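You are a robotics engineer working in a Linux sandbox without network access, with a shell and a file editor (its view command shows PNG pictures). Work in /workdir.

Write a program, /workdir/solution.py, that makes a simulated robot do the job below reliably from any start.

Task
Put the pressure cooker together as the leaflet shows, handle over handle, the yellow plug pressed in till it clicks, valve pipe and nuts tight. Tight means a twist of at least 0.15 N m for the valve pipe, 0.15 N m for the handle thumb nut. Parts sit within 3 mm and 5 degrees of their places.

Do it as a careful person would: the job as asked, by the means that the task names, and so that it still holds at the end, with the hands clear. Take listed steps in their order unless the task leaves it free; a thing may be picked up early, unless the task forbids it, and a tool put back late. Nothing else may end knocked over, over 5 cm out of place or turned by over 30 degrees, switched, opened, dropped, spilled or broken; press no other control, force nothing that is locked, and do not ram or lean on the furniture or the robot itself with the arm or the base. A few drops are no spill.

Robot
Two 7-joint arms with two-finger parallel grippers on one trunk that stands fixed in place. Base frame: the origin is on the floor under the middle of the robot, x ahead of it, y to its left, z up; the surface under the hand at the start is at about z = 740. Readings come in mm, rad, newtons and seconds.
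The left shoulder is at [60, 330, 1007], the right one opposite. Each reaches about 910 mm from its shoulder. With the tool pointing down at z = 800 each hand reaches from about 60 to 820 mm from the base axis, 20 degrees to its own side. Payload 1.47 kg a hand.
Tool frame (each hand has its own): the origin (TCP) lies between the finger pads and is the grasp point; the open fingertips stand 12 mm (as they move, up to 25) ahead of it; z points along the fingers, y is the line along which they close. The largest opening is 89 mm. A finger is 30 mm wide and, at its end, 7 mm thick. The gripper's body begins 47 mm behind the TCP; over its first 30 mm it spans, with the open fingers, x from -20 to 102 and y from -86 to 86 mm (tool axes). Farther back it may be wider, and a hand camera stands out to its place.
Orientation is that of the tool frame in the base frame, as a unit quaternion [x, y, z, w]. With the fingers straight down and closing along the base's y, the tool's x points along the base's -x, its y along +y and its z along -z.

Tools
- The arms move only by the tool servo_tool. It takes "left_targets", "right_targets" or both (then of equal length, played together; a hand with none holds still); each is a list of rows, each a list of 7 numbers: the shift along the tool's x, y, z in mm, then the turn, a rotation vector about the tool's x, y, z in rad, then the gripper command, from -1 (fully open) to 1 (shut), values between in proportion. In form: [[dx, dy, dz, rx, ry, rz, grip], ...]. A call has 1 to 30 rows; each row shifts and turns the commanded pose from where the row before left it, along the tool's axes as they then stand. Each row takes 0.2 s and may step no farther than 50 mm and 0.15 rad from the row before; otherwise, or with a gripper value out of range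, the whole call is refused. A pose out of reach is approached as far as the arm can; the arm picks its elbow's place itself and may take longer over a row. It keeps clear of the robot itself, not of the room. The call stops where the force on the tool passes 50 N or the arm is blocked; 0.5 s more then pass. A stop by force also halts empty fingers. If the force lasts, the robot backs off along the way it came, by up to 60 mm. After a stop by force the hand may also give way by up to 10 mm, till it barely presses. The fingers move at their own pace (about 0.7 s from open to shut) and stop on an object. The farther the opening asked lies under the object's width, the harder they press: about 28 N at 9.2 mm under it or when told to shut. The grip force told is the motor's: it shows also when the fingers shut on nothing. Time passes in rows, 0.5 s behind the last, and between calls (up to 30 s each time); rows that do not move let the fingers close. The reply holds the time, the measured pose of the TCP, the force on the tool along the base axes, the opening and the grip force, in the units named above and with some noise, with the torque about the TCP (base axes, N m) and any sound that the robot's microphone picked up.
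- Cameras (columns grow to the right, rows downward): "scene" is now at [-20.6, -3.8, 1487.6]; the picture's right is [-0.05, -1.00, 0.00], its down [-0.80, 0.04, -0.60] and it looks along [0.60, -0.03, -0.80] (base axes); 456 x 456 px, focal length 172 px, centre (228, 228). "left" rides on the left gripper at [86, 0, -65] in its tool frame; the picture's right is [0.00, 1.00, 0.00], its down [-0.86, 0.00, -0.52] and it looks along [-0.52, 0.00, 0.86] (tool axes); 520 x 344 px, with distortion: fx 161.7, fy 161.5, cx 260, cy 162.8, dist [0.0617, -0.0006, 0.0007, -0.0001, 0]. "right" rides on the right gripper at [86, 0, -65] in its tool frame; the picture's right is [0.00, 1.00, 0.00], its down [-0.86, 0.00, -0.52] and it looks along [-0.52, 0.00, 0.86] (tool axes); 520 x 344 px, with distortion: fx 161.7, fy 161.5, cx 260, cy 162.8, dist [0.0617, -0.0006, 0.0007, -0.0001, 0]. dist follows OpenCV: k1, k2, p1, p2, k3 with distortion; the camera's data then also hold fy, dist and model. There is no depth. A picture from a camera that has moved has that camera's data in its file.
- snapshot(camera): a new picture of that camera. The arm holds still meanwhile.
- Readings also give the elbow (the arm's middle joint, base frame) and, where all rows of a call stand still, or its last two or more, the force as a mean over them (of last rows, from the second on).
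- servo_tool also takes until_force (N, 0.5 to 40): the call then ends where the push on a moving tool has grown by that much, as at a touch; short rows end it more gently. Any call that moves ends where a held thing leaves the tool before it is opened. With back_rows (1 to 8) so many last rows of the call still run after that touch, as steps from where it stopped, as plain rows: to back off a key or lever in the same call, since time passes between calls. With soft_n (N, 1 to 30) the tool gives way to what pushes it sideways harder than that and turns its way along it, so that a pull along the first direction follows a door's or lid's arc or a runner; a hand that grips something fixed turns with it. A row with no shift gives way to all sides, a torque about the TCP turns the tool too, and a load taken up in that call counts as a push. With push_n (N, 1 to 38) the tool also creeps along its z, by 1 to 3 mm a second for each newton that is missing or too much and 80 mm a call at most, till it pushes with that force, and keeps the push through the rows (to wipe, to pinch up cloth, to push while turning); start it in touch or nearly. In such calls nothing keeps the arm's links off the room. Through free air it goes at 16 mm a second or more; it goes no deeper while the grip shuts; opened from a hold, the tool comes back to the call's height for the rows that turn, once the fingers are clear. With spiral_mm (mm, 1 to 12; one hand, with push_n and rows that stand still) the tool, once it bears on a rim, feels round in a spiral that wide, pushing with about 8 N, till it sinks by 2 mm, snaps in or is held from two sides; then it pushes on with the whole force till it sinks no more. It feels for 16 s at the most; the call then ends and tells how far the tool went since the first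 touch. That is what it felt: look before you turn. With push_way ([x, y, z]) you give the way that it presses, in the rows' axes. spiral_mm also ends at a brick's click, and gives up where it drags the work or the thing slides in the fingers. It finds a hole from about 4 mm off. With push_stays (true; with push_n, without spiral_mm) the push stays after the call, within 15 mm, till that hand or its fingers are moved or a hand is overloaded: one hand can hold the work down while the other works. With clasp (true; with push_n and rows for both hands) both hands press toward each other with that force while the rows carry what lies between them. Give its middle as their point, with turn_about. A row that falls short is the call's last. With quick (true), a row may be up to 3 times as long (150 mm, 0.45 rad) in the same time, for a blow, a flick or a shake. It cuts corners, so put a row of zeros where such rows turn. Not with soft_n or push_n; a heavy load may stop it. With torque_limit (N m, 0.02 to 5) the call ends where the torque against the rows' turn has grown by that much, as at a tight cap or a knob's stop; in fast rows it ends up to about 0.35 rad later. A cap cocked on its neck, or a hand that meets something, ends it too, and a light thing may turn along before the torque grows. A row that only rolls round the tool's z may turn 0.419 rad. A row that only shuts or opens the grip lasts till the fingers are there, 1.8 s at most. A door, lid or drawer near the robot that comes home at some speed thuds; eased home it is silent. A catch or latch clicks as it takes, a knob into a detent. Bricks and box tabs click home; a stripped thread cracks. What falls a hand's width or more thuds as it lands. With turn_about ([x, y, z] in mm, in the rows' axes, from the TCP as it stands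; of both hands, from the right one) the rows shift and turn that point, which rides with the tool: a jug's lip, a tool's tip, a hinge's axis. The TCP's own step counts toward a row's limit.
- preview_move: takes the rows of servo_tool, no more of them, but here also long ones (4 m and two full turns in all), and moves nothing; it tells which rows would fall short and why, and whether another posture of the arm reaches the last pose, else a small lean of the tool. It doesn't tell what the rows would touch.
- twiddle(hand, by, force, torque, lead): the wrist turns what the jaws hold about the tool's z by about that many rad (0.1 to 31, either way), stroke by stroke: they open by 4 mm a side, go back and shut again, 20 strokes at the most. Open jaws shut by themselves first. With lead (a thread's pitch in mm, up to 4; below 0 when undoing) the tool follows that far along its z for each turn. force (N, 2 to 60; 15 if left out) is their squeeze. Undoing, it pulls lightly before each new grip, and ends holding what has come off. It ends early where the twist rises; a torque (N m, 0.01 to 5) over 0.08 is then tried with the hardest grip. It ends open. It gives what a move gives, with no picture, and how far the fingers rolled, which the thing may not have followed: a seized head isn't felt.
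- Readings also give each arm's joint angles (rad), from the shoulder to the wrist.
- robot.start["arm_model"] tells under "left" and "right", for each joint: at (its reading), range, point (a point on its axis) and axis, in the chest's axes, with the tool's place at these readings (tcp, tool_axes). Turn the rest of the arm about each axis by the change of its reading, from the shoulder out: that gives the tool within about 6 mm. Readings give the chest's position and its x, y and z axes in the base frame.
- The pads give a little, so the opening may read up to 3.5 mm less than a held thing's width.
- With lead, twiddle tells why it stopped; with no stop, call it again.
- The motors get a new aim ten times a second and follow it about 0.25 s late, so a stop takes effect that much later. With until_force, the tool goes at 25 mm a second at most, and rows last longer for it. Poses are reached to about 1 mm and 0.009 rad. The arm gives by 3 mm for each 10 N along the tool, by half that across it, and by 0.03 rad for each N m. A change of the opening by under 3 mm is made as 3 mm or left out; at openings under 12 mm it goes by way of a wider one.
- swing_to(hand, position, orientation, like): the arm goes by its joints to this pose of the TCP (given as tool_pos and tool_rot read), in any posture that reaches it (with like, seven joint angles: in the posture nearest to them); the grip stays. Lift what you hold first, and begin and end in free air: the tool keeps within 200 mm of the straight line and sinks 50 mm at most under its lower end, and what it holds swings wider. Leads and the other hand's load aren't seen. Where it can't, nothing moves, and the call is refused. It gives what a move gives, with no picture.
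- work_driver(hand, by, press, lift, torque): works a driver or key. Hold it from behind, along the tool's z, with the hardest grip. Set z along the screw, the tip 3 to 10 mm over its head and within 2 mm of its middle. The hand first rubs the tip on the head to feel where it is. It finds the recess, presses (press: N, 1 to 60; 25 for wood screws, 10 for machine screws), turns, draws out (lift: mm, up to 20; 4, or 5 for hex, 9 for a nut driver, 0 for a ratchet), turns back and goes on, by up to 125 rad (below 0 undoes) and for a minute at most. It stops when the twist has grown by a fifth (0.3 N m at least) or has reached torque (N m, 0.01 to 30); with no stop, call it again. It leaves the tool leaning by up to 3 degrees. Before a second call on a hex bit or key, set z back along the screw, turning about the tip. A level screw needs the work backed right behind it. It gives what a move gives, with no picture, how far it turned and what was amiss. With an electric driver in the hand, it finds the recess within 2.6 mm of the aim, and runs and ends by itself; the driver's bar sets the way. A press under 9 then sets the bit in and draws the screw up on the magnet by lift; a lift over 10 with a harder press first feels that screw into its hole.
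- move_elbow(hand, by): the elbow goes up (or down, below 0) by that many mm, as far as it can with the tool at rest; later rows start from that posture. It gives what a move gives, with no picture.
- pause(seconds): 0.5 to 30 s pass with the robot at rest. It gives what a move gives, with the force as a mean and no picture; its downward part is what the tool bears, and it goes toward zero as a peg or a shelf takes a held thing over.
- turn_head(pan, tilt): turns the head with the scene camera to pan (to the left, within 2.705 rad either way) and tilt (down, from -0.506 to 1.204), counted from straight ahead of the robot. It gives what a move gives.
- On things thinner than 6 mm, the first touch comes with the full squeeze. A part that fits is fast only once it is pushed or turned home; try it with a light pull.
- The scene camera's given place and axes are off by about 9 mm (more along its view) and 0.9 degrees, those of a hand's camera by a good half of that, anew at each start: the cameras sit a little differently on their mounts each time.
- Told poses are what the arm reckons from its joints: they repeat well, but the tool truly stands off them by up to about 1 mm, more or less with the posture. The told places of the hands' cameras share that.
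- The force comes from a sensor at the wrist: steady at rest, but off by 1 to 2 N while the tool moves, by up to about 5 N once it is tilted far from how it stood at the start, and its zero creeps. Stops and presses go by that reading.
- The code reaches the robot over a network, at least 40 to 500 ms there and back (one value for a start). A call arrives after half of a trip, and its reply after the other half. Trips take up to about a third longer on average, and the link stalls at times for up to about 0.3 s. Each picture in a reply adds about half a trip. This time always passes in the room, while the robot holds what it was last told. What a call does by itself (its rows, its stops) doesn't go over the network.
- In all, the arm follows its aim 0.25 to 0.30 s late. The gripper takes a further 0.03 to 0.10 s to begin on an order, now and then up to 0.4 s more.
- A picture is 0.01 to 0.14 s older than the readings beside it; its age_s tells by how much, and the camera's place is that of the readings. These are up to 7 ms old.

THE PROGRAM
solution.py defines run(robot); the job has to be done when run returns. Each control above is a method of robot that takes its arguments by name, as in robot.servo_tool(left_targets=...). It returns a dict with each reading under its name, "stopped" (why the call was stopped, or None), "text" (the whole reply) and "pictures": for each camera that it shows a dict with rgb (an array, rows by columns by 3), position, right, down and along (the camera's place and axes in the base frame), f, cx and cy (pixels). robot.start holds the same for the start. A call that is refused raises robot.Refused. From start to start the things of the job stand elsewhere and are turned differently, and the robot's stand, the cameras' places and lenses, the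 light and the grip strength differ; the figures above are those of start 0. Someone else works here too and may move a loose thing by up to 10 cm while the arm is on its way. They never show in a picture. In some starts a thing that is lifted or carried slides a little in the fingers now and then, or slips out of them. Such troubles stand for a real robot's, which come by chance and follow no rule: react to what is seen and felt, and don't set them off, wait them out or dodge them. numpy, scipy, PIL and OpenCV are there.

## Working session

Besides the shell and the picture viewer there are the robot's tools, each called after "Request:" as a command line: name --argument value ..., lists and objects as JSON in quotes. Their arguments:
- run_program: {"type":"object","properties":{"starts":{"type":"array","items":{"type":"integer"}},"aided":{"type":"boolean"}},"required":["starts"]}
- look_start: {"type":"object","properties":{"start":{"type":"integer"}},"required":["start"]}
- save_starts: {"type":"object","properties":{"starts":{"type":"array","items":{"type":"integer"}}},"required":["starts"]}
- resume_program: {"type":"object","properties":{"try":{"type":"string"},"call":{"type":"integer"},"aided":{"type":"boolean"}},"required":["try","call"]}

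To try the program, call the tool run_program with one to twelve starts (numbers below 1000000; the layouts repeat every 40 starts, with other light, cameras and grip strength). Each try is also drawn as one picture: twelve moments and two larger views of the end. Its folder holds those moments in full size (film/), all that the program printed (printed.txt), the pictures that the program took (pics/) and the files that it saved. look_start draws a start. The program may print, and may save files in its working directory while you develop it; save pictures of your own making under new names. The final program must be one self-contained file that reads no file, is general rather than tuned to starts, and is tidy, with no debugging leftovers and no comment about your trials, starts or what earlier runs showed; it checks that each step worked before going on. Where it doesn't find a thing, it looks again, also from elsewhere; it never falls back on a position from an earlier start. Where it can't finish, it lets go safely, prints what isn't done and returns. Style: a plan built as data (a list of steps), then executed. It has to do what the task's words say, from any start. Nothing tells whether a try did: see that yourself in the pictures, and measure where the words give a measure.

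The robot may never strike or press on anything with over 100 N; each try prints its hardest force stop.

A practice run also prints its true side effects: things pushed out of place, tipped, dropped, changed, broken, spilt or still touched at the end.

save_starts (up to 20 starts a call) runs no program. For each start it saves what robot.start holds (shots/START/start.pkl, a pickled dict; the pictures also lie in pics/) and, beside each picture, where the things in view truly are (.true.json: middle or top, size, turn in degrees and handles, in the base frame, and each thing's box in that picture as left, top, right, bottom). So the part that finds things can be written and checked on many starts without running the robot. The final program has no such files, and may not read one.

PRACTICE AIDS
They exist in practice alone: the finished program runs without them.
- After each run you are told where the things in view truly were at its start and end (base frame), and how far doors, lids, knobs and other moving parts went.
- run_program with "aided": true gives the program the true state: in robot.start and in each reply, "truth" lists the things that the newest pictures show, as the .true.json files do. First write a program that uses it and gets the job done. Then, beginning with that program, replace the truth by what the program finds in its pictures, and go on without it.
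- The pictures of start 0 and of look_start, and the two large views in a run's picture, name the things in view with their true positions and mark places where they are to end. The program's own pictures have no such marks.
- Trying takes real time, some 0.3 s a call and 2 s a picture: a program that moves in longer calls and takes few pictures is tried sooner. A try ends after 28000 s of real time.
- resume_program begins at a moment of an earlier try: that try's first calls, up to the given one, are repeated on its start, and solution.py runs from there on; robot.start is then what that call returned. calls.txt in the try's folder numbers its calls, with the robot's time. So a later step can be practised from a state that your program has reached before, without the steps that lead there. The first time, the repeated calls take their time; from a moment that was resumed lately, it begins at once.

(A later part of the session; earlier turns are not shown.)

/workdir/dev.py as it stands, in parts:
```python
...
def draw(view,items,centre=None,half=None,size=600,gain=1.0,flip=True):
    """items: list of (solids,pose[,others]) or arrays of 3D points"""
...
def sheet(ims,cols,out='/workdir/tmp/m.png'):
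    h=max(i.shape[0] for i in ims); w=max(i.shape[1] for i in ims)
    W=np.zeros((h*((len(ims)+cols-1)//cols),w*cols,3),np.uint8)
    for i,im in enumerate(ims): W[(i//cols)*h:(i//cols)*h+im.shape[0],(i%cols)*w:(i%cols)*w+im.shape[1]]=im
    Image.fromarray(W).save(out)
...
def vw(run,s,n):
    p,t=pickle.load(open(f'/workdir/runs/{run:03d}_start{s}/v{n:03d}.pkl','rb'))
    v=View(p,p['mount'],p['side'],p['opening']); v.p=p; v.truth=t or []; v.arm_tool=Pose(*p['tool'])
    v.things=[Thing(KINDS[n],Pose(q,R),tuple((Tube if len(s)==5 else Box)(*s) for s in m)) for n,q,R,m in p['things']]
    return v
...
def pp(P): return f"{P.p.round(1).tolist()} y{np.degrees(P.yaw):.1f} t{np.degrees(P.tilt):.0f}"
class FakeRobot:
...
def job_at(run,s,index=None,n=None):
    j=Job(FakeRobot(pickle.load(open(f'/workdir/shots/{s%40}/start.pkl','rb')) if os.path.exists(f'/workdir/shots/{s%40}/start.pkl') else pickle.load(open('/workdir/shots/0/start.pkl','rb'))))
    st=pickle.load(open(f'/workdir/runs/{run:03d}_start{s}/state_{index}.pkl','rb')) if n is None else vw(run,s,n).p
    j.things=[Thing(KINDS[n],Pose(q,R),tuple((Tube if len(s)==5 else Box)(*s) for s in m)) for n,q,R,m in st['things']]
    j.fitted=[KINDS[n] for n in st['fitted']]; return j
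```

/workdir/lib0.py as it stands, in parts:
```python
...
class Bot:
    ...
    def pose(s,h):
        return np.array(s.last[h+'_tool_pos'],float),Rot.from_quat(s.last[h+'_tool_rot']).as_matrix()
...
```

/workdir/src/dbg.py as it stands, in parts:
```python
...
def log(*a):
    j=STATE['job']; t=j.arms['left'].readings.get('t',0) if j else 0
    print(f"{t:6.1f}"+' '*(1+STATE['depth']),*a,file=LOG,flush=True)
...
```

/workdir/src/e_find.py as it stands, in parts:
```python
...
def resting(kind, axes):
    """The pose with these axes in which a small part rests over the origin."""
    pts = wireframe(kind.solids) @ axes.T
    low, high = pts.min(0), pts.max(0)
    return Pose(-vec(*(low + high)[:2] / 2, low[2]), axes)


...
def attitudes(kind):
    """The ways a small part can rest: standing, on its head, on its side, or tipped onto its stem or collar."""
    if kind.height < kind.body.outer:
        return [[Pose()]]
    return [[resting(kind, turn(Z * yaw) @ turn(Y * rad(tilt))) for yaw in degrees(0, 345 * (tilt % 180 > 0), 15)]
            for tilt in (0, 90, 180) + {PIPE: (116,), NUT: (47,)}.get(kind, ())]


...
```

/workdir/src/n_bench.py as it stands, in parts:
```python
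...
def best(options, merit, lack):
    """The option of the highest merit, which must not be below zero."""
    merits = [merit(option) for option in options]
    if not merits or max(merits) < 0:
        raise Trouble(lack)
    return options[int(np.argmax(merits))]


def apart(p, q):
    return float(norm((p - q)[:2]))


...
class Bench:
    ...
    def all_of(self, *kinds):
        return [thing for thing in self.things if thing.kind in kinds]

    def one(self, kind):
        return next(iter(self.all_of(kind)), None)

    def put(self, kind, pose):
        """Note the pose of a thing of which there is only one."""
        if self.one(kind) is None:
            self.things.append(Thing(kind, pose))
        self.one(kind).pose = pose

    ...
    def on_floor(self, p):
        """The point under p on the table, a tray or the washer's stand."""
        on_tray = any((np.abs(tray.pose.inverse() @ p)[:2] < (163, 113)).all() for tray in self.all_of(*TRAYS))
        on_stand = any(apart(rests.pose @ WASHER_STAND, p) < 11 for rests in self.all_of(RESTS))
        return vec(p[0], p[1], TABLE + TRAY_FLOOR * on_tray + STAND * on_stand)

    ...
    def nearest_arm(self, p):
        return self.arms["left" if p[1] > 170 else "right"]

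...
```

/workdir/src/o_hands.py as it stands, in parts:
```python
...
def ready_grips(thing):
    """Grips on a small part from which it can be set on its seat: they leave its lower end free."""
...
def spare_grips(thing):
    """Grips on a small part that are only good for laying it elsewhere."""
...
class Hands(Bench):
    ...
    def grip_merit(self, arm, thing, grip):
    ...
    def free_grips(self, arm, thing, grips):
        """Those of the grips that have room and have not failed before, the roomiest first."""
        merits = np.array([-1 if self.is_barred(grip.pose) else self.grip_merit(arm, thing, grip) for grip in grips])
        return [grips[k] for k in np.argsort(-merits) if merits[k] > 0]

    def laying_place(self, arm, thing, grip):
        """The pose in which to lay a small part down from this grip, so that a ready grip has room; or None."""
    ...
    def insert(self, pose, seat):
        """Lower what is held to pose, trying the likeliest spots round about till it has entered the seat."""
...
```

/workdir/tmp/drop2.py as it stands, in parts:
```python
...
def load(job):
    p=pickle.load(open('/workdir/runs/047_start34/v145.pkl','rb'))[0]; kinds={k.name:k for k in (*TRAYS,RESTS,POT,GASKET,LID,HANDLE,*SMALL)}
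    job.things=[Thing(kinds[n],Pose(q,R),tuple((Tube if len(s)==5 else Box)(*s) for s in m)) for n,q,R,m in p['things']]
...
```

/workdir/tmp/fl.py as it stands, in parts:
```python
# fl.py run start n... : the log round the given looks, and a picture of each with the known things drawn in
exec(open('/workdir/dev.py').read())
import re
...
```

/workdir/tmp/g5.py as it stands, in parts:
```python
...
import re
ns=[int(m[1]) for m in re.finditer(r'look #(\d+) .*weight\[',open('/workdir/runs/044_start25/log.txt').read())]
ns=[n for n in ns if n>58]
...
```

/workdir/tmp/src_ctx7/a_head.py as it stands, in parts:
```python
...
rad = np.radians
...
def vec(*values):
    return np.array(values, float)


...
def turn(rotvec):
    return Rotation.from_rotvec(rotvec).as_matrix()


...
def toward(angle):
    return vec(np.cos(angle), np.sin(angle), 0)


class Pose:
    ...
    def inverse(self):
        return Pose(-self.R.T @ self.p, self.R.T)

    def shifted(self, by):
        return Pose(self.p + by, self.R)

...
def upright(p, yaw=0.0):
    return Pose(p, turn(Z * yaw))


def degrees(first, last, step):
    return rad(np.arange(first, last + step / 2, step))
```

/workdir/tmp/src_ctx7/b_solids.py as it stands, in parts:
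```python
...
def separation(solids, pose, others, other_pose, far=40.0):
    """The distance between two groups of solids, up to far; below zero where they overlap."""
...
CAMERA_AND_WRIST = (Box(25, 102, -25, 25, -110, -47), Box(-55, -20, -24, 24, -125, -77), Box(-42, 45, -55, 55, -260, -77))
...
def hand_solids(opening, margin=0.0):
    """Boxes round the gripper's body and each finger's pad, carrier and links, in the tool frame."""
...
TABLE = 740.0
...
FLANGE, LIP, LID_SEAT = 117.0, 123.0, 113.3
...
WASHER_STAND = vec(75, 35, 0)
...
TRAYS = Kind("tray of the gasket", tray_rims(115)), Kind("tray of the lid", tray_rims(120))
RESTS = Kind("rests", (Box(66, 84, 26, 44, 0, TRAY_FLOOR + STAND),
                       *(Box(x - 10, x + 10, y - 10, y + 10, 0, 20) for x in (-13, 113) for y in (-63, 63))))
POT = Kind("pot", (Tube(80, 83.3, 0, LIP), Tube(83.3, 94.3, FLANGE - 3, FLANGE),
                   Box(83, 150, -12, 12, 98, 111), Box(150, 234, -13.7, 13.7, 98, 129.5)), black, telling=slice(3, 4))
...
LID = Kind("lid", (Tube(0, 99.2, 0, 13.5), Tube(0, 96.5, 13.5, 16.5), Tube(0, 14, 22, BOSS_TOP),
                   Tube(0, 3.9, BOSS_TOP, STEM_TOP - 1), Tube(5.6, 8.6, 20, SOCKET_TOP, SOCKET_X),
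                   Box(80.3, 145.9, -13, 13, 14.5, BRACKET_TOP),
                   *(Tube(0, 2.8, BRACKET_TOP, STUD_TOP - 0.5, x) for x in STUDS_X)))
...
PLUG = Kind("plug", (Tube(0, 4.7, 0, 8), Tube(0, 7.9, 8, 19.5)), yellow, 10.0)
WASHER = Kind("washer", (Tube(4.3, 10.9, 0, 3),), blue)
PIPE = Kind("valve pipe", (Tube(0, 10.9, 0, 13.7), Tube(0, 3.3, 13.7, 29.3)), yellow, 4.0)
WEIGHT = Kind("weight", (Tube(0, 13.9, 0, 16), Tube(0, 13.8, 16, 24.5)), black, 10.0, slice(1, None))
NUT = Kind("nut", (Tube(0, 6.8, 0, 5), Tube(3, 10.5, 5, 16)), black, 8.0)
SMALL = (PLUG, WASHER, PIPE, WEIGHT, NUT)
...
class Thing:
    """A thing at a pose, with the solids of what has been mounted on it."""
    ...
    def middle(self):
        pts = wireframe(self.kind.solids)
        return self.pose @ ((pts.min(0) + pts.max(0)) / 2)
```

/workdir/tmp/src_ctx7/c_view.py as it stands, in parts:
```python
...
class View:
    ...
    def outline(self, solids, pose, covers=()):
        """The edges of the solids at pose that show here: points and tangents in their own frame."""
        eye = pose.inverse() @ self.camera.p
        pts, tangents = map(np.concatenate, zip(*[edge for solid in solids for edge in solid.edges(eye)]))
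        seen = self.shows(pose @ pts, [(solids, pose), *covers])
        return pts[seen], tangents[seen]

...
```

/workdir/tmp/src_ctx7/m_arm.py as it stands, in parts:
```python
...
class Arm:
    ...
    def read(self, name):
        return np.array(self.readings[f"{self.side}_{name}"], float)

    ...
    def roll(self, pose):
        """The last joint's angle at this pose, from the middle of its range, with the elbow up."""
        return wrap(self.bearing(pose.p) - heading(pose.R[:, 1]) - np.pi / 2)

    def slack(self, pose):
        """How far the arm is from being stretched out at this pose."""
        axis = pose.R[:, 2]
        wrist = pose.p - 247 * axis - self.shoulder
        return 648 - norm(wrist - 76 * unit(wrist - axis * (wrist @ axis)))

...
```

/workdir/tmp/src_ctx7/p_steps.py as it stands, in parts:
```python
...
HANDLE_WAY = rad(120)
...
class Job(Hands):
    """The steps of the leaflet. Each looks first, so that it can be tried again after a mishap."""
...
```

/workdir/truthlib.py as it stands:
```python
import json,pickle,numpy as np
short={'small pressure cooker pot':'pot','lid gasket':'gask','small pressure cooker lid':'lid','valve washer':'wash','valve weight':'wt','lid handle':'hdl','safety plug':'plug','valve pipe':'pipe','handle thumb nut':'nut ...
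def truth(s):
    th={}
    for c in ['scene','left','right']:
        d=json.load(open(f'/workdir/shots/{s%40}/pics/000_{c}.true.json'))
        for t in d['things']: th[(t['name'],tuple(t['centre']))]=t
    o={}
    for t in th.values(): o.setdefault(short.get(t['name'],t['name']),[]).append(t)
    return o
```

Request:
run_program --starts '[12,20,24,25,29,5,32,33,34,37,38,39]' --aided true

```text
start 12: the program ran to its end; ended at 1856 s after 972 calls; force stops 0; side effects: none; picture: runs/051_start12/film.png
truly, at the start (base frame, mm): small pressure cooker pot middle [669.0, 40.0, 805.0], turned 177.0 degrees; lid gasket middle [660.0, -249.0, 756.0], turned -93.0 degrees; small pressure cooker lid middle [679.0, 408.0, 767.0], turned 27.0 degrees; valve washer middle [686.0, -216.0, 753.0], turned -93.0 degrees; valve weight middle [620.0, -248.0, 757.0], turned -93.0 degrees; lid handle middle [478.0, 387.0, 753.0], turned -89.0 degrees; safety plug middle [535.0, -314.0, 752.0], turned 82.0 degrees; valve pipe middle [678.0, -285.0, 759.0], turned -93.0 degrees; handle thumb nut middle [469.0, -163.0, 752.0], turned 51.0 degrees; handle thumb nut middle [491.0, -259.0, 752.0], turned -19.0 degrees; beige tray middle [610.0, -247.0, 746.0], turned -93.0 degrees
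truly, at the end (base frame, mm): small pressure cooker pot middle [506.0, 39.0, 805.0], turned 122.0 degrees; small pressure cooker lid middle [530.0, -2.0, 876.0], turned 122.0 degrees; valve washer middle [543.0, -22.0, 890.0], turned -97.0 degrees; valve weight middle [543.0, -22.0, 919.0], turned -93.0 degrees; lid handle middle [459.0, 114.0, 879.0], turned 121.0 degrees; safety plug middle [568.0, -64.0, 884.0], turned -126.0 degrees; valve pipe middle [542.0, -22.0, 907.0], turned 35.0 degrees; handle thumb nut middle [469.0, -163.0, 752.0], turned 51.0 degrees; handle thumb nut middle [493.0, 58.0, 890.0], turned 110.0 degrees; brown tray middle [603.0, 390.0, 746.0], turned -89.0 degrees; beige tray middle [611.0, -247.0, 746.0], turned -92.0 degrees; yellow t-shirt middle [712.0, -501.0, 762.0], its own corners (two of the hem, then the upper outer ends) [[661.0, -524.0, 743.0], [716.0, -495.0, 742.0], [744.0, -562.0, 741.0], [668.0, -386.0, 741.0]], the middle of its top edge [757.0, -465.0, 742.0], 22% lying open
put the lid handle on: the handle did not go on its seat
screw the inner thumb nut tight: the fingers do not get at the nut
screw the outer thumb nut tight: the fingers do not get at the nut
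screw the outer thumb nut tight: the fingers do not get at the nut
screw the outer thumb nut tight: the fingers do not get at the nut
screw the outer thumb nut tight: the fingers do not get at the nut
screw the outer thumb nut tight: the fingers do not get at the nut
screw the outer thumb nut tight: the fingers do not get at the nut
Not done: screw the outer thumb nut tight; square handle over handle

start 20: the program ran to its end; ended at 1468 s after 988 calls; force stops 0; side effects: none; picture: runs/051_start20/film.png
truly, at the start (base frame, mm): small pressure cooker pot middle [636.0, 90.0, 805.0], turned 178.0 degrees; lid gasket middle [665.0, -235.0, 756.0], turned -90.0 degrees; small pressure cooker lid middle [669.0, 369.0, 767.0], turned 57.0 degrees; valve washer middle [690.0, -200.0, 753.0], turned -90.0 degrees; valve weight middle [625.0, -235.0, 757.0], turned -90.0 degrees; lid handle middle [480.0, 395.0, 753.0], turned -101.0 degrees; safety plug middle [519.0, -185.0, 752.0], turned 65.0 degrees; valve pipe middle [685.0, -270.0, 759.0], turned -90.0 degrees; handle thumb nut middle [479.0, -286.0, 752.0], turned -81.0 degrees; handle thumb nut middle [523.0, -316.0, 752.0], turned 126.0 degrees; brown tray middle [603.0, 372.0, 746.0], turned -101.0 degrees; beige tray middle [615.0, -235.0, 746.0], turned -90.0 degrees
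truly, at the end (base frame, mm): small pressure cooker pot middle [508.0, 51.0, 805.0], turned 123.0 degrees; small pressure cooker lid middle [534.0, 9.0, 876.0], turned 123.0 degrees; valve washer middle [547.0, -11.0, 890.0], turned -106.0 degrees; valve weight middle [547.0, -10.0, 919.0], turned -86.0 degrees; lid handle middle [461.0, 124.0, 879.0], turned 122.0 degrees; brown tray middle [603.0, 372.0, 746.0], turned -101.0 degrees; yellow t-shirt middle [712.0, -501.0, 762.0], its own corners (two of the hem, then the upper outer ends) [[661.0, -524.0, 743.0], [716.0, -495.0, 742.0], [744.0, -562.0, 741.0], [668.0, -386.0, 741.0]], the middle of its top edge [757.0, -465.0, 742.0], 22% lying open; beige tray middle [615.0, -235.0, 746.0], turned -90.0 degrees
screw the valve pipe tight: the valve pipe slipped out of the fingers
The pressure cooker is put together.

start 24: the program ran to its end; ended at 1405 s after 939 calls; force stops 0; side effects: none; picture: runs/051_start24/film.png
truly, at the start (base frame, mm): small pressure cooker pot middle [593.0, 19.0, 805.0], turned 35.0 degrees; lid gasket middle [665.0, -285.0, 756.0], turned -90.0 degrees; small pressure cooker lid middle [650.0, 381.0, 767.0], turned -173.0 degrees; valve washer middle [690.0, -250.0, 753.0], turned -90.0 degrees; valve weight middle [625.0, -285.0, 757.0], turned -90.0 degrees; lid handle middle [485.0, 325.0, 753.0], turned -82.0 degrees; safety plug middle [517.0, -244.0, 752.0], turned 8.0 degrees; valve pipe middle [685.0, -320.0, 759.0], turned -90.0 degrees; handle thumb nut middle [498.0, -184.0, 752.0], turned 63.0 degrees; handle thumb nut middle [508.0, -323.0, 752.0], turned -3.0 degrees; beige tray middle [615.0, -285.0, 746.0], turned -90.0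 degrees; brown tray middle [624.0, 378.0, 746.0], turned -83.0 degrees
truly, at the end (base frame, mm): small pressure cooker pot middle [504.0, 47.0, 805.0], turned 116.0 degrees; small pressure cooker lid middle [524.0, 3.0, 876.0], turned 117.0 degrees; valve weight middle [534.0, -18.0, 919.0], turned -94.0 degrees; lid handle middle [464.0, 125.0, 879.0], turned 115.0 degrees; handle thumb nut middle [473.0, 104.0, 890.0], turned 162.0 degrees; brown tray middle [624.0, 378.0, 746.0], turned -83.0 degrees; beige tray middle [615.0, -285.0, 746.0], turned -90.0 degrees; yellow t-shirt middle [712.0, -551.0, 762.0], its own corners (two of the hem, then the upper outer ends) [[661.0, -574.0, 743.0], [716.0, -545.0, 742.0], [744.0, -612.0, 741.0], [668.0, -436.0, 741.0]], the middle of its top edge [757.0, -515.0, 742.0], 22% lying open
The pressure cooker is put together.

start 25: the program ran to its end; ended at 1323 s after 770 calls; force stops 1, the hardest at 50 N; side effects: none; picture: runs/051_start25/film.png
truly, at the start (base frame, mm): small pressure cooker pot middle [709.0, -35.0, 805.0], turned 179.0 degrees; lid gasket middle [715.0, -335.0, 756.0], turned -90.0 degrees; small pressure cooker lid middle [704.0, 299.0, 767.0], turned -160.0 degrees; valve washer middle [740.0, -300.0, 753.0], turned -90.0 degrees; valve weight middle [675.0, -335.0, 757.0], turned -90.0 degrees; lid handle middle [562.0, 247.0, 753.0], turned -70.0 degrees; safety plug middle [565.0, -335.0, 754.0], turned -90.0 degrees; valve pipe middle [735.0, -370.0, 759.0], turned -90.0 degrees; handle thumb nut middle [552.0, -248.0, 752.0], turned 24.0 degrees; handle thumb nut middle [594.0, -401.0, 752.0], turned -102.0 degrees
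truly, at the end (base frame, mm): small pressure cooker pot middle [530.0, 43.0, 805.0], turned 119.0 degrees; small pressure cooker lid middle [553.0, 0.0, 876.0], turned 119.0 degrees; valve weight middle [565.0, -20.0, 919.0], turned -95.0 degrees; lid handle middle [488.0, 119.0, 879.0], turned 118.0 degrees; handle thumb nut middle [499.0, 99.0, 890.0], turned -170.0 degrees; beige tray middle [665.0, -335.0, 746.0], turned -90.0 degrees; brown tray middle [679.0, 290.0, 746.0], turned -70.0 degrees
The pressure cooker is put together.

start 29: the program ran to its end; ended at 1352 s after 791 calls; force stops 0; side effects: none; picture: runs/051_start29/film.png
truly, at the start (base frame, mm): small pressure cooker pot middle [732.0, 27.0, 805.0], turned -94.0 degrees; lid gasket middle [715.0, -285.0, 756.0], turned -90.0 degrees; small pressure cooker lid middle [695.0, 388.0, 767.0], turned 163.0 degrees; valve washer middle [740.0, -250.0, 753.0], turned -90.0 degrees; valve weight middle [675.0, -285.0, 757.0], turned -90.0 degrees; lid handle middle [550.0, 432.0, 753.0], turned -107.0 degrees; safety plug middle [576.0, -239.0, 752.0], turned -145.0 degrees; valve pipe middle [735.0, -320.0, 759.0], turned -90.0 degrees; handle thumb nut middle [509.0, -149.0, 748.0], turned 33.0 degrees; handle thumb nut middle [579.0, -367.0, 752.0], turned 5.0 degrees
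truly, at the end (base frame, mm): small pressure cooker pot middle [527.0, 72.0, 805.0], turned 119.0 degrees; small pressure cooker lid middle [550.0, 29.0, 876.0], turned 119.0 degrees; valve washer middle [561.0, 9.0, 890.0], turned -116.0 degrees; valve weight middle [562.0, 9.0, 919.0], turned -94.0 degrees; lid handle middle [484.0, 147.0, 879.0], turned 119.0 degrees; handle thumb nut middle [496.0, 128.0, 890.0], turned -152.0 degrees; brown tray middle [670.0, 396.0, 746.0], turned -107.0 degrees; beige tray middle [665.0, -285.0, 746.0], turned -90.0 degrees
The pressure cooker is put together.

start 5: the program ran to its end; ended at 1703 s after 929 calls; force stops 0; side effects: none; picture: runs/051_start5/film.png
truly, at the start (base frame, mm): small pressure cooker pot middle [617.0, 77.0, 805.0], turned -90.0 degrees; lid gasket middle [660.0, -244.0, 756.0], turned -93.0 degrees; small pressure cooker lid middle [640.0, 394.0, 767.0], turned -175.0 degrees; valve washer middle [687.0, -210.0, 753.0], turned -93.0 degrees; valve weight middle [498.0, -299.0, 757.0], turned 99.0 degrees; lid handle middle [489.0, 380.0, 753.0], turned -85.0 degrees; safety plug middle [490.0, -331.0, 752.0], turned -159.0 degrees; valve pipe middle [678.0, -280.0, 759.0], turned -93.0 degrees; handle thumb nut middle [511.0, -137.0, 752.0], turned 35.0 degrees; handle thumb nut middle [527.0, -245.0, 752.0], turned 14.0 degrees; beige tray middle [610.0, -241.0, 746.0], turned -93.0 degrees; brown tray middle [613.0, 392.0, 746.0], turned -85.0 degrees
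truly, at the end (base frame, mm): small pressure cooker pot middle [508.0, 93.0, 805.0], turned 116.0 degrees; small pressure cooker lid middle [527.0, 49.0, 876.0], turned 115.0 degrees; valve washer middle [537.0, 28.0, 890.0], turned -88.0 degrees; valve weight middle [538.0, 28.0, 919.0], turned 56.0 degrees; lid handle middle [469.0, 172.0, 879.0], turned 116.0 degrees; brown tray middle [613.0, 392.0, 746.0], turned -85.0 degrees; beige tray middle [610.0, -241.0, 746.0], turned -93.0 degrees; yellow t-shirt middle [712.0, -501.0, 762.0], its own corners (two of the hem, then the upper outer ends) [[661.0, -524.0, 743.0], [716.0, -495.0, 742.0], [744.0, -562.0, 741.0], [668.0, -386.0, 741.0]], the middle of its top edge [757.0, -465.0, 742.0], 22% lying open
screw the valve pipe tight: the fingers missed the valve pipe on its thread
The pressure cooker is put together.

start 32: the program ran to its end; ended at 1836 s after 969 calls; force stops 0; side effects: none; picture: runs/051_start32/film.png
truly, at the start (base frame, mm): small pressure cooker pot middle [622.0, -53.0, 805.0], turned -3.0 degrees; lid gasket middle [665.0, -335.0, 756.0], turned -90.0 degrees; small pressure cooker lid middle [653.0, 365.0, 767.0], turned 109.0 degrees; valve washer middle [690.0, -300.0, 753.0], turned -90.0 degrees; valve weight middle [625.0, -335.0, 757.0], turned -90.0 degrees; lid handle middle [469.0, 356.0, 753.0], turned -90.0 degrees; safety plug middle [517.0, -289.0, 752.0], turned 8.0 degrees; valve pipe middle [685.0, -370.0, 759.0], turned -90.0 degrees; handle thumb nut middle [509.0, -184.0, 748.0], turned -2.0 degrees; handle thumb nut middle [521.0, -329.0, 752.0], turned 119.0 degrees
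truly, at the end (base frame, mm): small pressure cooker pot middle [512.0, 40.0, 805.0], turned 121.0 degrees; small pressure cooker lid middle [535.0, 0.0, 876.0], turned 121.0 degrees; valve weight middle [548.0, -19.0, 919.0], turned -91.0 degrees; lid handle middle [465.0, 116.0, 879.0], turned 121.0 degrees; brown tray middle [600.0, 341.0, 746.0], turned -91.0 degrees; beige tray middle [615.0, -335.0, 746.0], turned -90.0 degrees; yellow t-shirt middle [711.0, -601.0, 762.0], its own corners (two of the hem, then the upper outer ends) [[661.0, -624.0, 743.0], [716.0, -595.0, 742.0], [744.0, -662.0, 741.0], [668.0, -486.0, 741.0]], the middle of its top edge [757.0, -565.0, 742.0], 22% lying open
screw the valve pipe tight: the valve pipe is not down on its seat
The pressure cooker is put together.

start 33: the program ran to its end; ended at 645 s after 372 calls; force stops 0; side effects: none; picture: runs/051_start33/film.png
truly, at the start (base frame, mm): small pressure cooker pot middle [692.0, 44.0, 805.0], turned 149.0 degrees; lid gasket middle [664.0, -275.0, 756.0], turned -78.0 degrees; small pressure cooker lid middle [662.0, 379.0, 767.0], turned 179.0 degrees; valve washer middle [681.0, -236.0, 753.0], turned -78.0 degrees; valve weight middle [625.0, -283.0, 757.0], turned -78.0 degrees; lid handle middle [510.0, 382.0, 753.0], turned -91.0 degrees; safety plug middle [517.0, -306.0, 754.0], turned -78.0 degrees; valve pipe middle [734.0, -165.0, 755.0], turned 27.0 degrees; handle thumb nut middle [500.0, -155.0, 748.0], turned -160.0 degrees; handle thumb nut middle [539.0, -402.0, 752.0], turned -105.0 degrees; beige tray middle [615.0, -285.0, 746.0], turned -78.0 degrees; brown tray middle [635.0, 380.0, 746.0], turned -91.0 degrees
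truly, at the end (base frame, mm): small pressure cooker pot middle [508.0, 71.0, 805.0], turned 121.0 degrees; small pressure cooker lid middle [532.0, 30.0, 877.0], turned 121.0 degrees; valve washer middle [544.0, 11.0, 891.0], turned -88.0 degrees; valve weight middle [625.0, -283.0, 757.0], turned -78.0 degrees; lid handle middle [510.0, 382.0, 753.0], turned -91.0 degrees; safety plug middle [570.0, -32.0, 884.0], turned -78.0 degrees; handle thumb nut middle [500.0, -155.0, 748.0], turned -160.0 degrees; handle thumb nut middle [539.0, -402.0, 752.0], turned -105.0 degrees; brown tray middle [635.0, 380.0, 746.0], turned -91.0 degrees; beige tray middle [615.0, -285.0, 746.0], turned -78.0 degrees; yellow t-shirt middle [712.0, -551.0, 762.0], its own corners (two of the hem, then the upper outer ends) [[661.0, -574.0, 743.0], [716.0, -545.0, 742.0], [744.0, -612.0, 741.0], [668.0, -436.0, 741.0]], the middle of its top edge [757.0, -515.0, 742.0], 22% lying open
screw the valve pipe tight: the fingers do not get at the valve pipe
screw the valve pipe tight: the fingers do not get at the valve pipe
screw the valve pipe tight: the fingers do not get at the valve pipe
screw the valve pipe tight: the fingers do not get at the valve pipe
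screw the valve pipe tight: the fingers do not get at the valve pipe
screw the valve pipe tight: the fingers do not get at the valve pipe
Not done: screw the valve pipe tight; see that the lid still sits true; turn the lid back over the pot's handle; put the weight on; put the lid handle on; screw the inner thumb nut tight; screw the outer thumb nut tight; square handle over handle

start 34: the program ran to its end; ended at 1604 s after 940 calls; force stops 0; side effects: none; picture: runs/051_start34/film.png
truly, at the start (base frame, mm): small pressure cooker pot middle [661.0, 98.0, 805.0], turned 167.0 degrees; lid gasket middle [715.0, -235.0, 756.0], turned -90.0 degrees; small pressure cooker lid middle [658.0, 406.0, 767.0], turned -87.0 degrees; valve washer middle [740.0, -200.0, 753.0], turned -90.0 degrees; valve weight middle [675.0, -235.0, 757.0], turned -90.0 degrees; lid handle middle [513.0, 426.0, 753.0], turned -88.0 degrees; safety plug middle [558.0, -312.0, 752.0], turned -120.0 degrees; valve pipe middle [735.0, -270.0, 759.0], turned -90.0 degrees; handle thumb nut middle [545.0, -67.0, 748.0], turned -170.0 degrees; handle thumb nut middle [575.0, -272.0, 752.0], turned 105.0 degrees
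truly, at the end (base frame, mm): small pressure cooker pot middle [521.0, 142.0, 805.0], turned 115.0 degrees; small pressure cooker lid middle [540.0, 97.0, 876.0], turned 114.0 degrees; valve washer middle [550.0, 76.0, 890.0], turned -94.0 degrees; valve weight middle [550.0, 75.0, 919.0], turned -20.0 degrees; lid handle middle [484.0, 220.0, 879.0], turned 114.0 degrees; valve pipe middle [550.0, 76.0, 907.0], turned 50.0 degrees; brown tray middle [638.0, 431.0, 746.0], turned -88.0 degrees; beige tray middle [664.0, -237.0, 746.0], turned -90.0 degrees; yellow t-shirt middle [762.0, -501.0, 762.0], its own corners (two of the hem, then the upper outer ends) [[711.0, -524.0, 743.0], [766.0, -495.0, 742.0], [794.0, -562.0, 741.0], [718.0, -386.0, 741.0]], the middle of its top edge [807.0, -465.0, 742.0], 22% lying open
put the weight on: the right arm did not get through: stopped in row 6 (right hand): the held thing left the tool; the commanded pose is now the measured one
put the weight on: the right arm fell short
The pressure cooker is put together.

start 37: the program ran to its end; ended at 1347 s after 895 calls; force stops 0; side effects: none; picture: runs/051_start37/film.png
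truly, at the start (base frame, mm): small pressure cooker pot middle [711.0, 82.0, 805.0], turned -4.0 degrees; lid gasket middle [665.0, -285.0, 756.0], turned -90.0 degrees; small pressure cooker lid middle [660.0, 347.0, 767.0], turned -179.0 degrees; valve washer middle [690.0, -250.0, 753.0], turned -90.0 degrees; valve weight middle [625.0, -285.0, 757.0], turned -90.0 degrees; lid handle middle [509.0, 345.0, 753.0], turned -89.0 degrees; safety plug middle [547.0, -254.0, 752.0], turned 179.0 degrees; valve pipe middle [685.0, -320.0, 759.0], turned -90.0 degrees; handle thumb nut middle [474.0, -290.0, 752.0], turned -3.0 degrees; handle thumb nut middle [542.0, -323.0, 752.0], turned -164.0 degrees; beige tray middle [615.0, -285.0, 746.0], turned -90.0 degrees
truly, at the end (base frame, mm): small pressure cooker pot middle [509.0, 46.0, 805.0], turned 115.0 degrees; small pressure cooker lid middle [529.0, 2.0, 876.0], turned 115.0 degrees; valve weight middle [539.0, -19.0, 919.0], turned -95.0 degrees; lid handle middle [472.0, 125.0, 879.0], turned 114.0 degrees; brown tray middle [634.0, 347.0, 746.0], turned -89.0 degrees; beige tray middle [615.0, -285.0, 746.0], turned -90.0 degrees; yellow t-shirt middle [712.0, -551.0, 762.0], its own corners (two of the hem, then the upper outer ends) [[661.0, -574.0, 743.0], [716.0, -545.0, 742.0], [744.0, -612.0, 741.0], [668.0, -436.0, 741.0]], the middle of its top edge [757.0, -515.0, 742.0], 22% lying open
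The pressure cooker is put together.

start 38: the program ran to its end; ended at 1000 s after 477 calls; force stops 0; side effects: none; picture: runs/051_start38/film.png
truly, at the start (base frame, mm): small pressure cooker pot middle [653.0, 44.0, 805.0], turned 167.0 degrees; lid gasket middle [715.0, -285.0, 756.0], turned -90.0 degrees; small pressure cooker lid middle [708.0, 333.0, 767.0], turned 172.0 degrees; valve washer middle [740.0, -250.0, 753.0], turned -90.0 degrees; valve weight middle [675.0, -285.0, 757.0], turned -90.0 degrees; lid handle middle [558.0, 354.0, 753.0], turned -98.0 degrees; safety plug middle [544.0, -300.0, 752.0], turned 81.0 degrees; valve pipe middle [735.0, -320.0, 759.0], turned -90.0 degrees; handle thumb nut middle [512.0, -124.0, 748.0], turned 37.0 degrees; handle thumb nut middle [580.0, -267.0, 752.0], turned -67.0 degrees
truly, at the end (base frame, mm): small pressure cooker pot middle [533.0, 89.0, 805.0], turned 121.0 degrees; small pressure cooker lid middle [558.0, 47.0, 877.0], turned 123.0 degrees; valve washer middle [740.0, -250.0, 753.0], turned -90.0 degrees; valve weight middle [675.0, -285.0, 757.0], turned -90.0 degrees; lid handle middle [558.0, 354.0, 753.0], turned -98.0 degrees; safety plug middle [544.0, -300.0, 752.0], turned 167.0 degrees; valve pipe middle [735.0, -320.0, 759.0], turned -90.0 degrees; handle thumb nut middle [512.0, -124.0, 748.0], turned 37.0 degrees; handle thumb nut middle [580.0, -267.0, 752.0], turned -67.0 degrees; brown tray middle [682.0, 336.0, 746.0], turned -98.0 degrees; beige tray middle [665.0, -285.0, 746.0], turned -90.0 degrees
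set the lid on: the lid slipped out of the fingers
set the lid on: the pot was not found
set the lid on: the left arm fell short
set the lid on: the pot was not found
set the lid on: the pot was not found
set the lid on: the pot was not found
Not done: set the lid on; turn the lid's bracket over the pot's handle; set the plug in its socket; press the plug home; put the washer on; screw the valve pipe tight; see that the lid still sits true; turn the lid back over the pot's handle; put the weight on; put the lid handle on; screw the inner thumb nut tight; screw the outer thumb nut tight; square handle over handle

start 39: the program ran to its end; ended at 1411 s after 898 calls; force stops 0; side effects: none; picture: runs/051_start39/film.png
truly, at the start (base frame, mm): small pressure cooker pot middle [692.0, -53.0, 805.0], turned 101.0 degrees; lid gasket middle [664.0, -395.0, 756.0], turned -90.0 degrees; small pressure cooker lid middle [654.0, 287.0, 767.0], turned -175.0 degrees; valve washer middle [689.0, -360.0, 753.0], turned -90.0 degrees; valve weight middle [624.0, -395.0, 757.0], turned -90.0 degrees; lid handle middle [502.0, 274.0, 753.0], turned -85.0 degrees; safety plug middle [531.0, -408.0, 752.0], turned -17.0 degrees; valve pipe middle [685.0, -430.0, 759.0], turned -90.0 degrees; handle thumb nut middle [487.0, -325.0, 752.0], turned 95.0 degrees; handle thumb nut middle [497.0, -473.0, 752.0], turned 112.0 degrees
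truly, at the end (base frame, mm): small pressure cooker pot middle [501.0, 14.0, 805.0], turned 113.0 degrees; small pressure cooker lid middle [519.0, -31.0, 876.0], turned 113.0 degrees; valve weight middle [528.0, -53.0, 919.0], turned -94.0 degrees; lid handle middle [465.0, 94.0, 879.0], turned 113.0 degrees; handle thumb nut middle [491.0, 34.0, 890.0], turned 150.0 degrees; handle thumb nut middle [474.0, 72.0, 890.0], turned -98.0 degrees; beige tray middle [615.0, -395.0, 746.0], turned -90.0 degrees; brown tray middle [627.0, 284.0, 746.0], turned -85.0 degrees
screw the outer thumb nut tight: the nut is no longer where it was seen
The pressure cooker is put together.
```

```bash
cd /workdir; cat tmp/lay2.py | head -40; cat > tmp/hd.py <<'E'
exec(open('dev.py').read())
import re
ims=[]
for s,kind in ((12,NUT),(33,PIPE)):
    L=open(f'runs/051_start{s}/log.txt').read(); n=int(re.findall(r'look #(\d+)',L[:L.rindex('do not get at')])[-1])
    j=job_at(51,s,n=n); arm=j.arms['right']; th=j.one(kind)
    print(s,n,pp(th.pose),'in tray',j.one(TRAYS[0]).pose.inverse()@th.middle,'pot',pp(j.one(POT).pose), 'tray',pp(j.one(TRAYS[0]).pose))
    R=[]
    for g in spare_grips(th):
        hand=hand_solids(g.opening)+CAMERA_AND_WRIST
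        R.append((round(j.grip_merit(arm,th,g),1),pp(g.pose),round(arm.slack(g.pose)),round(arm.roll(g.pose),2),{t.kind.name:round(d,1) for t in j.things if t is not th for d in [separation(hand,g.pose,t.solids,t.pose,12.)] if d<3}))
    for r in sorted(R,key=lambda r:-r[0])[:7]: print('  ',r)
    v=vw(51,s,n-1); ims.append(draw(v,[(t.solids,t.pose) for t in (th,j.one(TRAYS[0]),j.one(RESTS)) if len(v.outline(t.solids,t.pose)[0])],centre=th.middle,half=90,size=450,flip=False))
sheet(ims,2)
E
python3 tmp/hd.py
```

```text
import sys; sys.path.insert(0,'/workdir')
from truthlib import *
for s in range(40):
    o=truth(s); out=[]
    for k,off in (('pot',70.5),('lid',23.5)):
        t=o[k][0]; a=np.radians(t['yaw']); c=np.array(t['centre'][:2])-off*np.array([np.cos(a),np.sin(a)])
        out.append(f"{k} {c[0]:.0f},{c[1]:.0f} y{t['yaw']:.0f}")
    for k in ('beige tray','brown tray'):
        if k in o: t=o[k][0]; out.append(f"{k[:3]} {t['centre'][0]:.0f},{t['centre'][1]:.0f} y{t['yaw']:.0f}")
    print(s,'|'.join(out))
print(truth(3)['brown tray'],truth(3)['beige tray'])
12 135 [459.6, -161.2, 749.0] y-15.0 t47 in tray [-146.37   76.87   14.43] pot [542.3, -22.3, 740.0] y121.8 t0 tray [606.0, -249.5, 740.0] y-3.9 t0
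   (-0.4, '[465.2, -162.8, 777.8] y-105.0 t180', 285, 2.22, {'tray of the gasket': 1.1, 'lid': 2.4})
   (-0.4, '[463.1, -170.5, 777.8] y-105.0 t180', 290, 2.21, {'tray of the gasket': 1.1})
   (-0.5, '[465.9, -160.0, 780.3] y-105.0 t168', 313, 2.23, {'tray of the gasket': 1.0})
   (-1.8, '[462.6, -172.6, 772.9] y75.0 t156', 341, -0.94, {'pot': -0.3, 'tray of the gasket': -3.4, 'gasket': -0.7, 'lid': -5.2})
   (-2.1, '[467.3, -155.0, 769.0] y-105.0 t180', 281, 2.24, {'pot': -0.6, 'tray of the gasket': -3.1, 'gasket': -0.2, 'lid': -5.5})
   (-2.1, '[467.3, -155.0, 777.8] y-105.0 t180', 280, 2.24, {'pot': -0.6, 'tray of the gasket': 1.1, 'gasket': -0.2, 'lid': -5.5})
   (-2.5, '[457.2, -160.6, 772.9] y165.0 t156', 362, -2.48, {'pot': -2.3, 'tray of the gasket': -1.3, 'gasket': -1.2, 'lid': -5.7})
33 82 [745.5, -155.0, 754.9] y-150.0 t90 in tray [141.99  99.28  14.89] pot [543.4, 10.4, 740.0] y120.7 t0 tray [614.6, -289.1, 740.0] y12.1 t0
   (-0.2, '[732.6, -162.5, 777.7] y30.0 t180', 31, -0.28, {'tray of the gasket': 1.3})
   (-0.2, '[739.5, -158.5, 777.7] y30.0 t180', 23, -0.28, {'tray of the gasket': 1.3})
   (-0.2, '[746.4, -154.5, 777.7] y30.0 t180', 15, -0.27, {'tray of the gasket': 1.3})
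   (-0.2, '[732.6, -162.5, 777.7] y30.0 t180', 31, -0.28, {'tray of the gasket': 1.3})
   (-0.2, '[739.5, -158.5, 777.7] y30.0 t180', 23, -0.28, {'tray of the gasket': 1.3})
   (-0.2, '[746.4, -154.5, 777.7] y30.0 t180', 15, -0.27, {'tray of the gasket': 1.3})
   (-2.8, '[737.7, -159.5, 772.8] y30.0 t156', 114, -0.28, {'tray of the gasket': -1.3})
```

View /workdir/tmp/m.png

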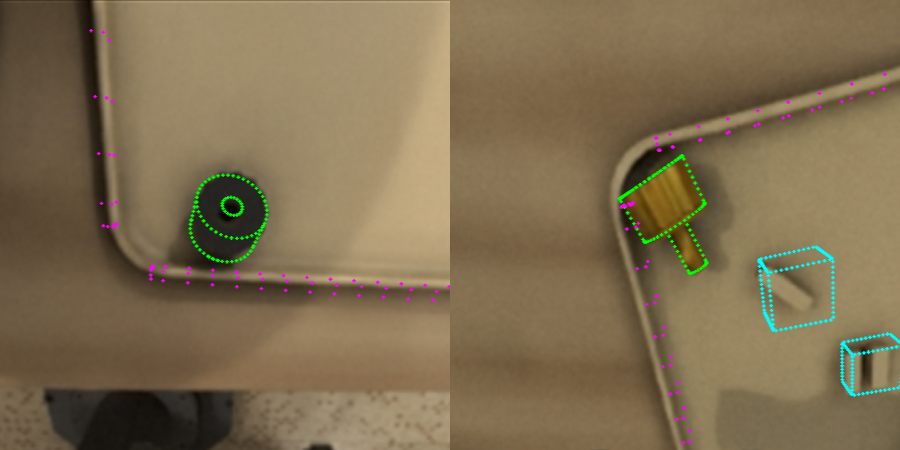

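```bash
cd /workdir; cat truthlib.py; python3 - <<'E'
import sys; sys.path.insert(0,'/workdir')
from truthlib import *
o=truth(33)
for k in o: print(k,o[k][0] if k in('valve pipe','beige tray') else len(o[k]))
E
grep -n "identify nut\|look #" runs/051_start12/log.txt | tail -22 | cut -c1-150
```

```text
import json,pickle,numpy as np
short={'small pressure cooker pot':'pot','lid gasket':'gask','small pressure cooker lid':'lid','valve washer':'wash','valve weight':'wt','lid handle':'hdl','safety plug':'plug','valve pipe':'pipe','handle thumb nut':'nut'}
def truth(s):
    th={}
    for c in ['scene','left','right']:
        d=json.load(open(f'/workdir/shots/{s%40}/pics/000_{c}.true.json'))
        for t in d['things']: th[(t['name'],tuple(t['centre']))]=t
    o={}
    for t in th.values(): o.setdefault(short.get(t['name'],t['name']),[]).append(t)
    return o
pot 1
gask 1
lid 1
wash 1
wt 1
hdl 1
plug 1
pipe 1
nut 2
beige tray {'name': 'beige tray', 'centre': [615.0, -285.0, 746.0], 'size': [230.0, 330.0, 12.0], 'yaw': -78.0, 'tilt': 0, 'foot_top_z': [740.0, 752.0], 'box': [176, 113, 278, 215]}
brown tray 1
718:1675.5   identify nut [468.0, -163.4, 744.0] y0.0 t0 [ 468.  -163.4  752. ]
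728:1687.0     look #118 left [541.8, -33.2, 983.8] y78.6 t180 w 59.5 | lid[530,-2,876]y122t0 washer[543,-22,890]y-97t0 weight[543,-22,919]y-93t0 plug
729:1696.0     look #119 left [552.4, -15.6, 983.3] y-150.6 t180 w 59.5 | lid[530,-2,876]y122t0 washer[543,-22,890]y-97t0 weight[543,-22,919]y-93t0 pl
730:1702.2     look #120 left [532.1, -15.7, 983.9] y-36.2 t180 w 59.5 | lid[530,-2,876]y122t0 washer[543,-22,890]y-97t0 weight[543,-22,919]y-93t0 plu
738:1717.8   look #121 right [414.7, 56.8, 964.0] y31.6 t180 w 40.0 | handle[459,114,879]y121t0 nut[493,58,890]y110t0
743:1725.3   look #122 right [401.2, -163.8, 821.2] y0.0 t180 w 40.0 | nut[469,-163,752]y51t0
745:1732.3   look #123 right [400.6, -269.0, 821.2] y0.0 t180 w 40.0 | 
746:1732.3   identify nut [468.5, -163.5, 744.0] y0.0 t0 [ 468.5 -163.5  752. ]
759:1748.3     look #124 left [539.8, -34.3, 982.7] y78.7 t180 w 59.5 | lid[530,-2,876]y122t0 washer[543,-22,890]y-97t0 weight[543,-22,919]y-93t0 plug
760:1757.3     look #125 left [551.9, -15.4, 982.7] y-150.6 t180 w 59.5 | lid[530,-2,876]y122t0 weight[543,-22,919]y-93t0 plug[568,-64,884]y-126t0 pip
761:1763.4     look #126 left [532.0, -15.8, 982.3] y-36.4 t180 w 59.5 | lid[530,-2,876]y122t0 washer[543,-22,890]y-97t0 weight[543,-22,919]y-93t0 plu
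769:1779.4   look #127 right [415.0, 57.7, 963.4] y32.0 t180 w 40.0 | handle[459,114,879]y121t0 nut[493,58,890]y110t0
774:1786.0   look #128 right [401.4, -164.9, 821.2] y-0.3 t180 w 40.0 | nut[469,-163,752]y51t0
776:1793.2   look #129 right [401.3, -269.7, 821.8] y-0.3 t180 w 40.0 | 
777:1793.2   identify nut [468.0, -163.3, 744.0] y0.0 t0 [ 468.  -163.3  752. ]
787:1804.6     look #130 left [541.3, -32.3, 985.7] y78.6 t180 w 59.5 | lid[530,-2,876]y122t0 washer[543,-22,890]y-97t0 weight[543,-22,919]y-93t0 plug
788:1813.6     look #131 left [552.5, -14.8, 985.6] y-150.5 t180 w 59.5 | lid[530,-2,876]y122t0 weight[543,-22,919]y-93t0 plug[568,-64,884]y-126t0 pip
789:1820.5     look #132 left [532.9, -16.3, 984.4] y-35.9 t180 w 59.5 | lid[530,-2,876]y122t0 washer[543,-22,890]y-97t0 weight[543,-22,919]y-93t0 plu
797:1836.2   look #133 right [414.7, 57.3, 964.1] y31.9 t180 w 40.0 | handle[459,114,879]y121t0 nut[493,58,890]y110t0
802:1842.9   look #134 right [400.9, -164.6, 820.7] y0.2 t180 w 40.0 | nut[469,-163,752]y51t0
804:1850.1   look #135 right [401.1, -269.2, 821.1] y0.1 t180 w 40.0 | 
805:1850.1   identify nut [468.3, -163.7, 744.0] y0.0 t0 [ 468.3 -163.7  752. ]
```

```bash
cd /workdir; cat > tmp/gr.py <<'E'
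exec(open('/workdir/dev.py').read())
from truthlib import truth
from multiprocessing import Pool
from collections import Counter
SH={'wash':WASHER,'wt':WEIGHT,'plug':PLUG,'pipe':PIPE,'nut':NUT}
def scene(s):
    o=truth(s); j=Job(FakeRobot(pickle.load(open(f'/workdir/shots/{s}/start.pkl','rb'))))
    g=o['gask'][0]; a=rad(g['yaw']+90)
    if 'beige tray' in o: t=o['beige tray'][0]; T=upright((*t['centre'][:2],TABLE),rad(t['yaw']+90))
    else: T=upright(vec(*g['centre'][:2],TABLE)-50*toward(a),a)
    j.put(TRAYS[0],T); j.put(RESTS,T)
    if 'brown tray' in o: t=o['brown tray'][0]; j.put(TRAYS[1],upright((*t['centre'][:2],TABLE),rad(t['yaw']+90)))
    t=o['pot'][0]; j.put(POT,upright(vec(*t['centre'][:2],TABLE)-70.5*toward(rad(t['yaw'])),rad(t['yaw'])))
    for k,kind in SH.items():
        for t in o.get(k,[]):
            c=j.on_floor(vec(*t['centre'])); j.things.append(Thing(kind,resting(kind,turn(Z*rad(t['yaw']))@turn(Y*rad(90*(t['tilt']>45)))).shifted(c)))
    x=max(540,T.p[0]-105); goal=best([upright((x,y,TABLE),HANDLE_WAY) for y in range(-160,141,10)],j.pot_merit,'x')
    j.put(POT,goal); j.put(LID,goal.shifted(Z*LID_SEAT)); return j
def can(j,th):
    arm=j.nearest_arm(th.middle)
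    if j.free_grips(arm,th,ready_grips(th)): return 'ready'
    gs=j.free_grips(arm,th,spare_grips(th))
    return 'none' if not gs else 'spare' if any(j.laying_place(arm,th,g) for g in gs[:3]) else 'noplace'
def lay(s):
    j=scene(s); out=[]
    for kind in SMALL:
        for th in j.all_of(kind):
            r=can(j,th)
            if r!='ready': out.append(f"{kind.name} {r}")
            j.things.remove(th)
    return s,out
def rnd(i):
    rng=np.random.default_rng(i); j=scene(i%40); kind=SMALL[(i//40+i)%5]; th=j.one(kind); T=j.one(TRAYS[0]).pose
    j.things=[t for t in j.things if t.kind not in SMALL]
    while True:
        A=attitudes(kind); g=A[rng.choice(len(A),p=(lambda p:p/p.sum())(vec(4,4,1,1)[:len(A)]))]
        th=Thing(kind,upright(j.on_floor(T@vec(rng.uniform(-215,170),rng.uniform(-150,170),0)),rng.uniform(0,6.3))@g[0])
        if all(separation(th.solids,th.pose,t.solids,t.pose,12.)>0 for t in j.things) and apart(th.middle,j.one(POT).pose.p)>100 and th.pose.p[2]<770 and apart(th.middle,T@WASHER_STAND)>15: break
    return i,kind.name,round(np.degrees(th.pose.tilt)),can(j,th),(T.inverse()@th.middle)[:2].round(),round(apart(th.middle,j.one(POT).pose.p)),round(np.degrees(th.pose.yaw-T.yaw)),th.middle[:2].round()
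if __name__=='__main__':
  with Pool(2) as P:
    if 'L' in sys.argv[1]: print([r for r in P.map(lay,range(40)) if r[1]])
    if 'R' in sys.argv[1]:
        R=P.map(rnd,range(int(sys.argv[2])),4); print(Counter(r[3] for r in R))
        for r in R:
            if r[3] in('none','noplace'): print(*r)
E
time python3 tmp/gr.py LR 300
```

```text
[(0, ['nut spare']), (1, ['nut spare']), (2, ['nut none']), (4, ['nut none', 'nut spare']), (5, ['plug none', 'nut spare']), (6, ['plug spare']), (7, ['plug spare', 'valve pipe spare']), (9, ['plug spare']), (10, ['plug spare', 'nut spare']), (11, ['valve pipe spare', 'nut none']), (12, ['nut none']), (13, ['nut spare']), (15, ['plug spare', 'nut spare']), (16, ['nut spare']), (17, ['plug none']), (18, ['plug spare']), (20, ['plug spare']), (21, ['plug spare']), (22, ['plug spare', 'nut spare']), (23, ['nut spare']), (24, ['nut spare']), (26, ['nut spare']), (29, ['plug spare']), (30, ['plug spare', 'nut spare']), (31, ['plug none']), (33, ['valve pipe none', 'nut spare']), (34, ['plug spare', 'nut spare']), (36, ['valve pipe none', 'nut spare']), (37, ['plug spare'])]
Counter({'ready': 167, 'spare': 92, 'none': 41})
2 valve pipe 90 none [ 65. -90.] 439 20 [ 730. -425.]
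12 valve pipe 0 none [149. -89.] 397 68 [ 755. -344.]
19 nut 90 none [141. -62.] 411 23 [ 802. -350.]
22 valve pipe 90 none [165. 123.] 279 -58 [ 780. -162.]
26 washer 0 none [-125. -128.] 444 -103 [ 540. -463.]
28 weight 90 none [126.  95.] 294 14 [ 793. -199.]
34 nut 90 none [ 89. 132.] 267 -35 [ 754. -103.]
36 washer 0 none [-62. 136.] 130 146 [ 553. -149.]
37 valve pipe 0 none [-42. 164.] 107 23 [ 573. -121.]
46 valve pipe 116 none [-186.  -64.] 388 44 [ 479. -399.]
61 valve pipe 0 none [82. 65.] 339 -104 [ 697. -320.]
64 plug 180 none [ -14. -129.] 399 -65 [ 601. -414.]
68 nut 90 none [-147.  -98.] 364 -88 [ 514. -382.]
69 plug 90 none [-12. 127.] 192 -95 [ 653. -158.]
82 nut 90 none [147. -78.] 467 110 [ 812. -413.]
84 washer 0 none [132.  90.] 294 -41 [ 797. -195.]
95 valve pipe 90 none [137. -78.] 437 137 [ 752. -313.]
98 plug 180 none [ 113. -127.] 535 -74 [ 724. -523.]
105 valve pipe 90 none [ 167. -119.] 512 -177 [ 832. -454.]
109 washer 0 none [109.  90.] 296 120 [ 774. -195.]
110 valve pipe 0 none [ 122. -128.] 485 -106 [ 737. -363.]
118 plug 180 none [146. -61.] 452 -102 [ 811. -346.]
130 weight 90 none [-185.  -52.] 385 147 [ 480. -337.]
139 valve pipe 116 none [-181.   98.] 180 -96 [ 483. -184.]
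142 plug 0 none [-174.   57.] 230 -13 [ 441. -228.]
143 washer 0 none [125. -26.] 348 42 [ 788. -231.]
147 plug 180 none [86. 53.] 299 19 [ 701. -182.]
158 washer 0 none [164. -39.] 445 -3 [ 829. -324.]
170 nut 90 none [154. 125.] 327 -12 [ 819. -160.]
179 weight 180 none [147. 158.] 278 -133 [ 812. -130.]
186 plug 90 none [ 29. 129.] 229 -100 [ 694. -206.]
188 valve pipe 90 none [-48.  68.] 208 108 [ 618. -219.]
220 plug 180 none [-145.  137.] 121 151 [470. -98.]
231 washer 0 none [ 120. -101.] 481 147 [ 785. -436.]
232 valve pipe 90 none [42. 26.] 311 97 [ 657. -309.]
236 washer 0 none [-94. 144.] 122 -95 [ 521. -141.]
237 valve pipe 90 none [-183.  -84.] 365 -75 [ 432. -369.]
250 washer 0 none [  37. -126.] 473 82 [ 702. -411.]
254 plug 90 none [-14.  90.] 262 65 [ 651. -195.]
285 valve pipe 0 none [-122.  158.] 106 19 [496. -77.]
289 washer 0 none [-178.  -55.] 337 73 [ 437. -340.]
real	0m59.136s
user	1m55.875s
sys	0m0.149s
```

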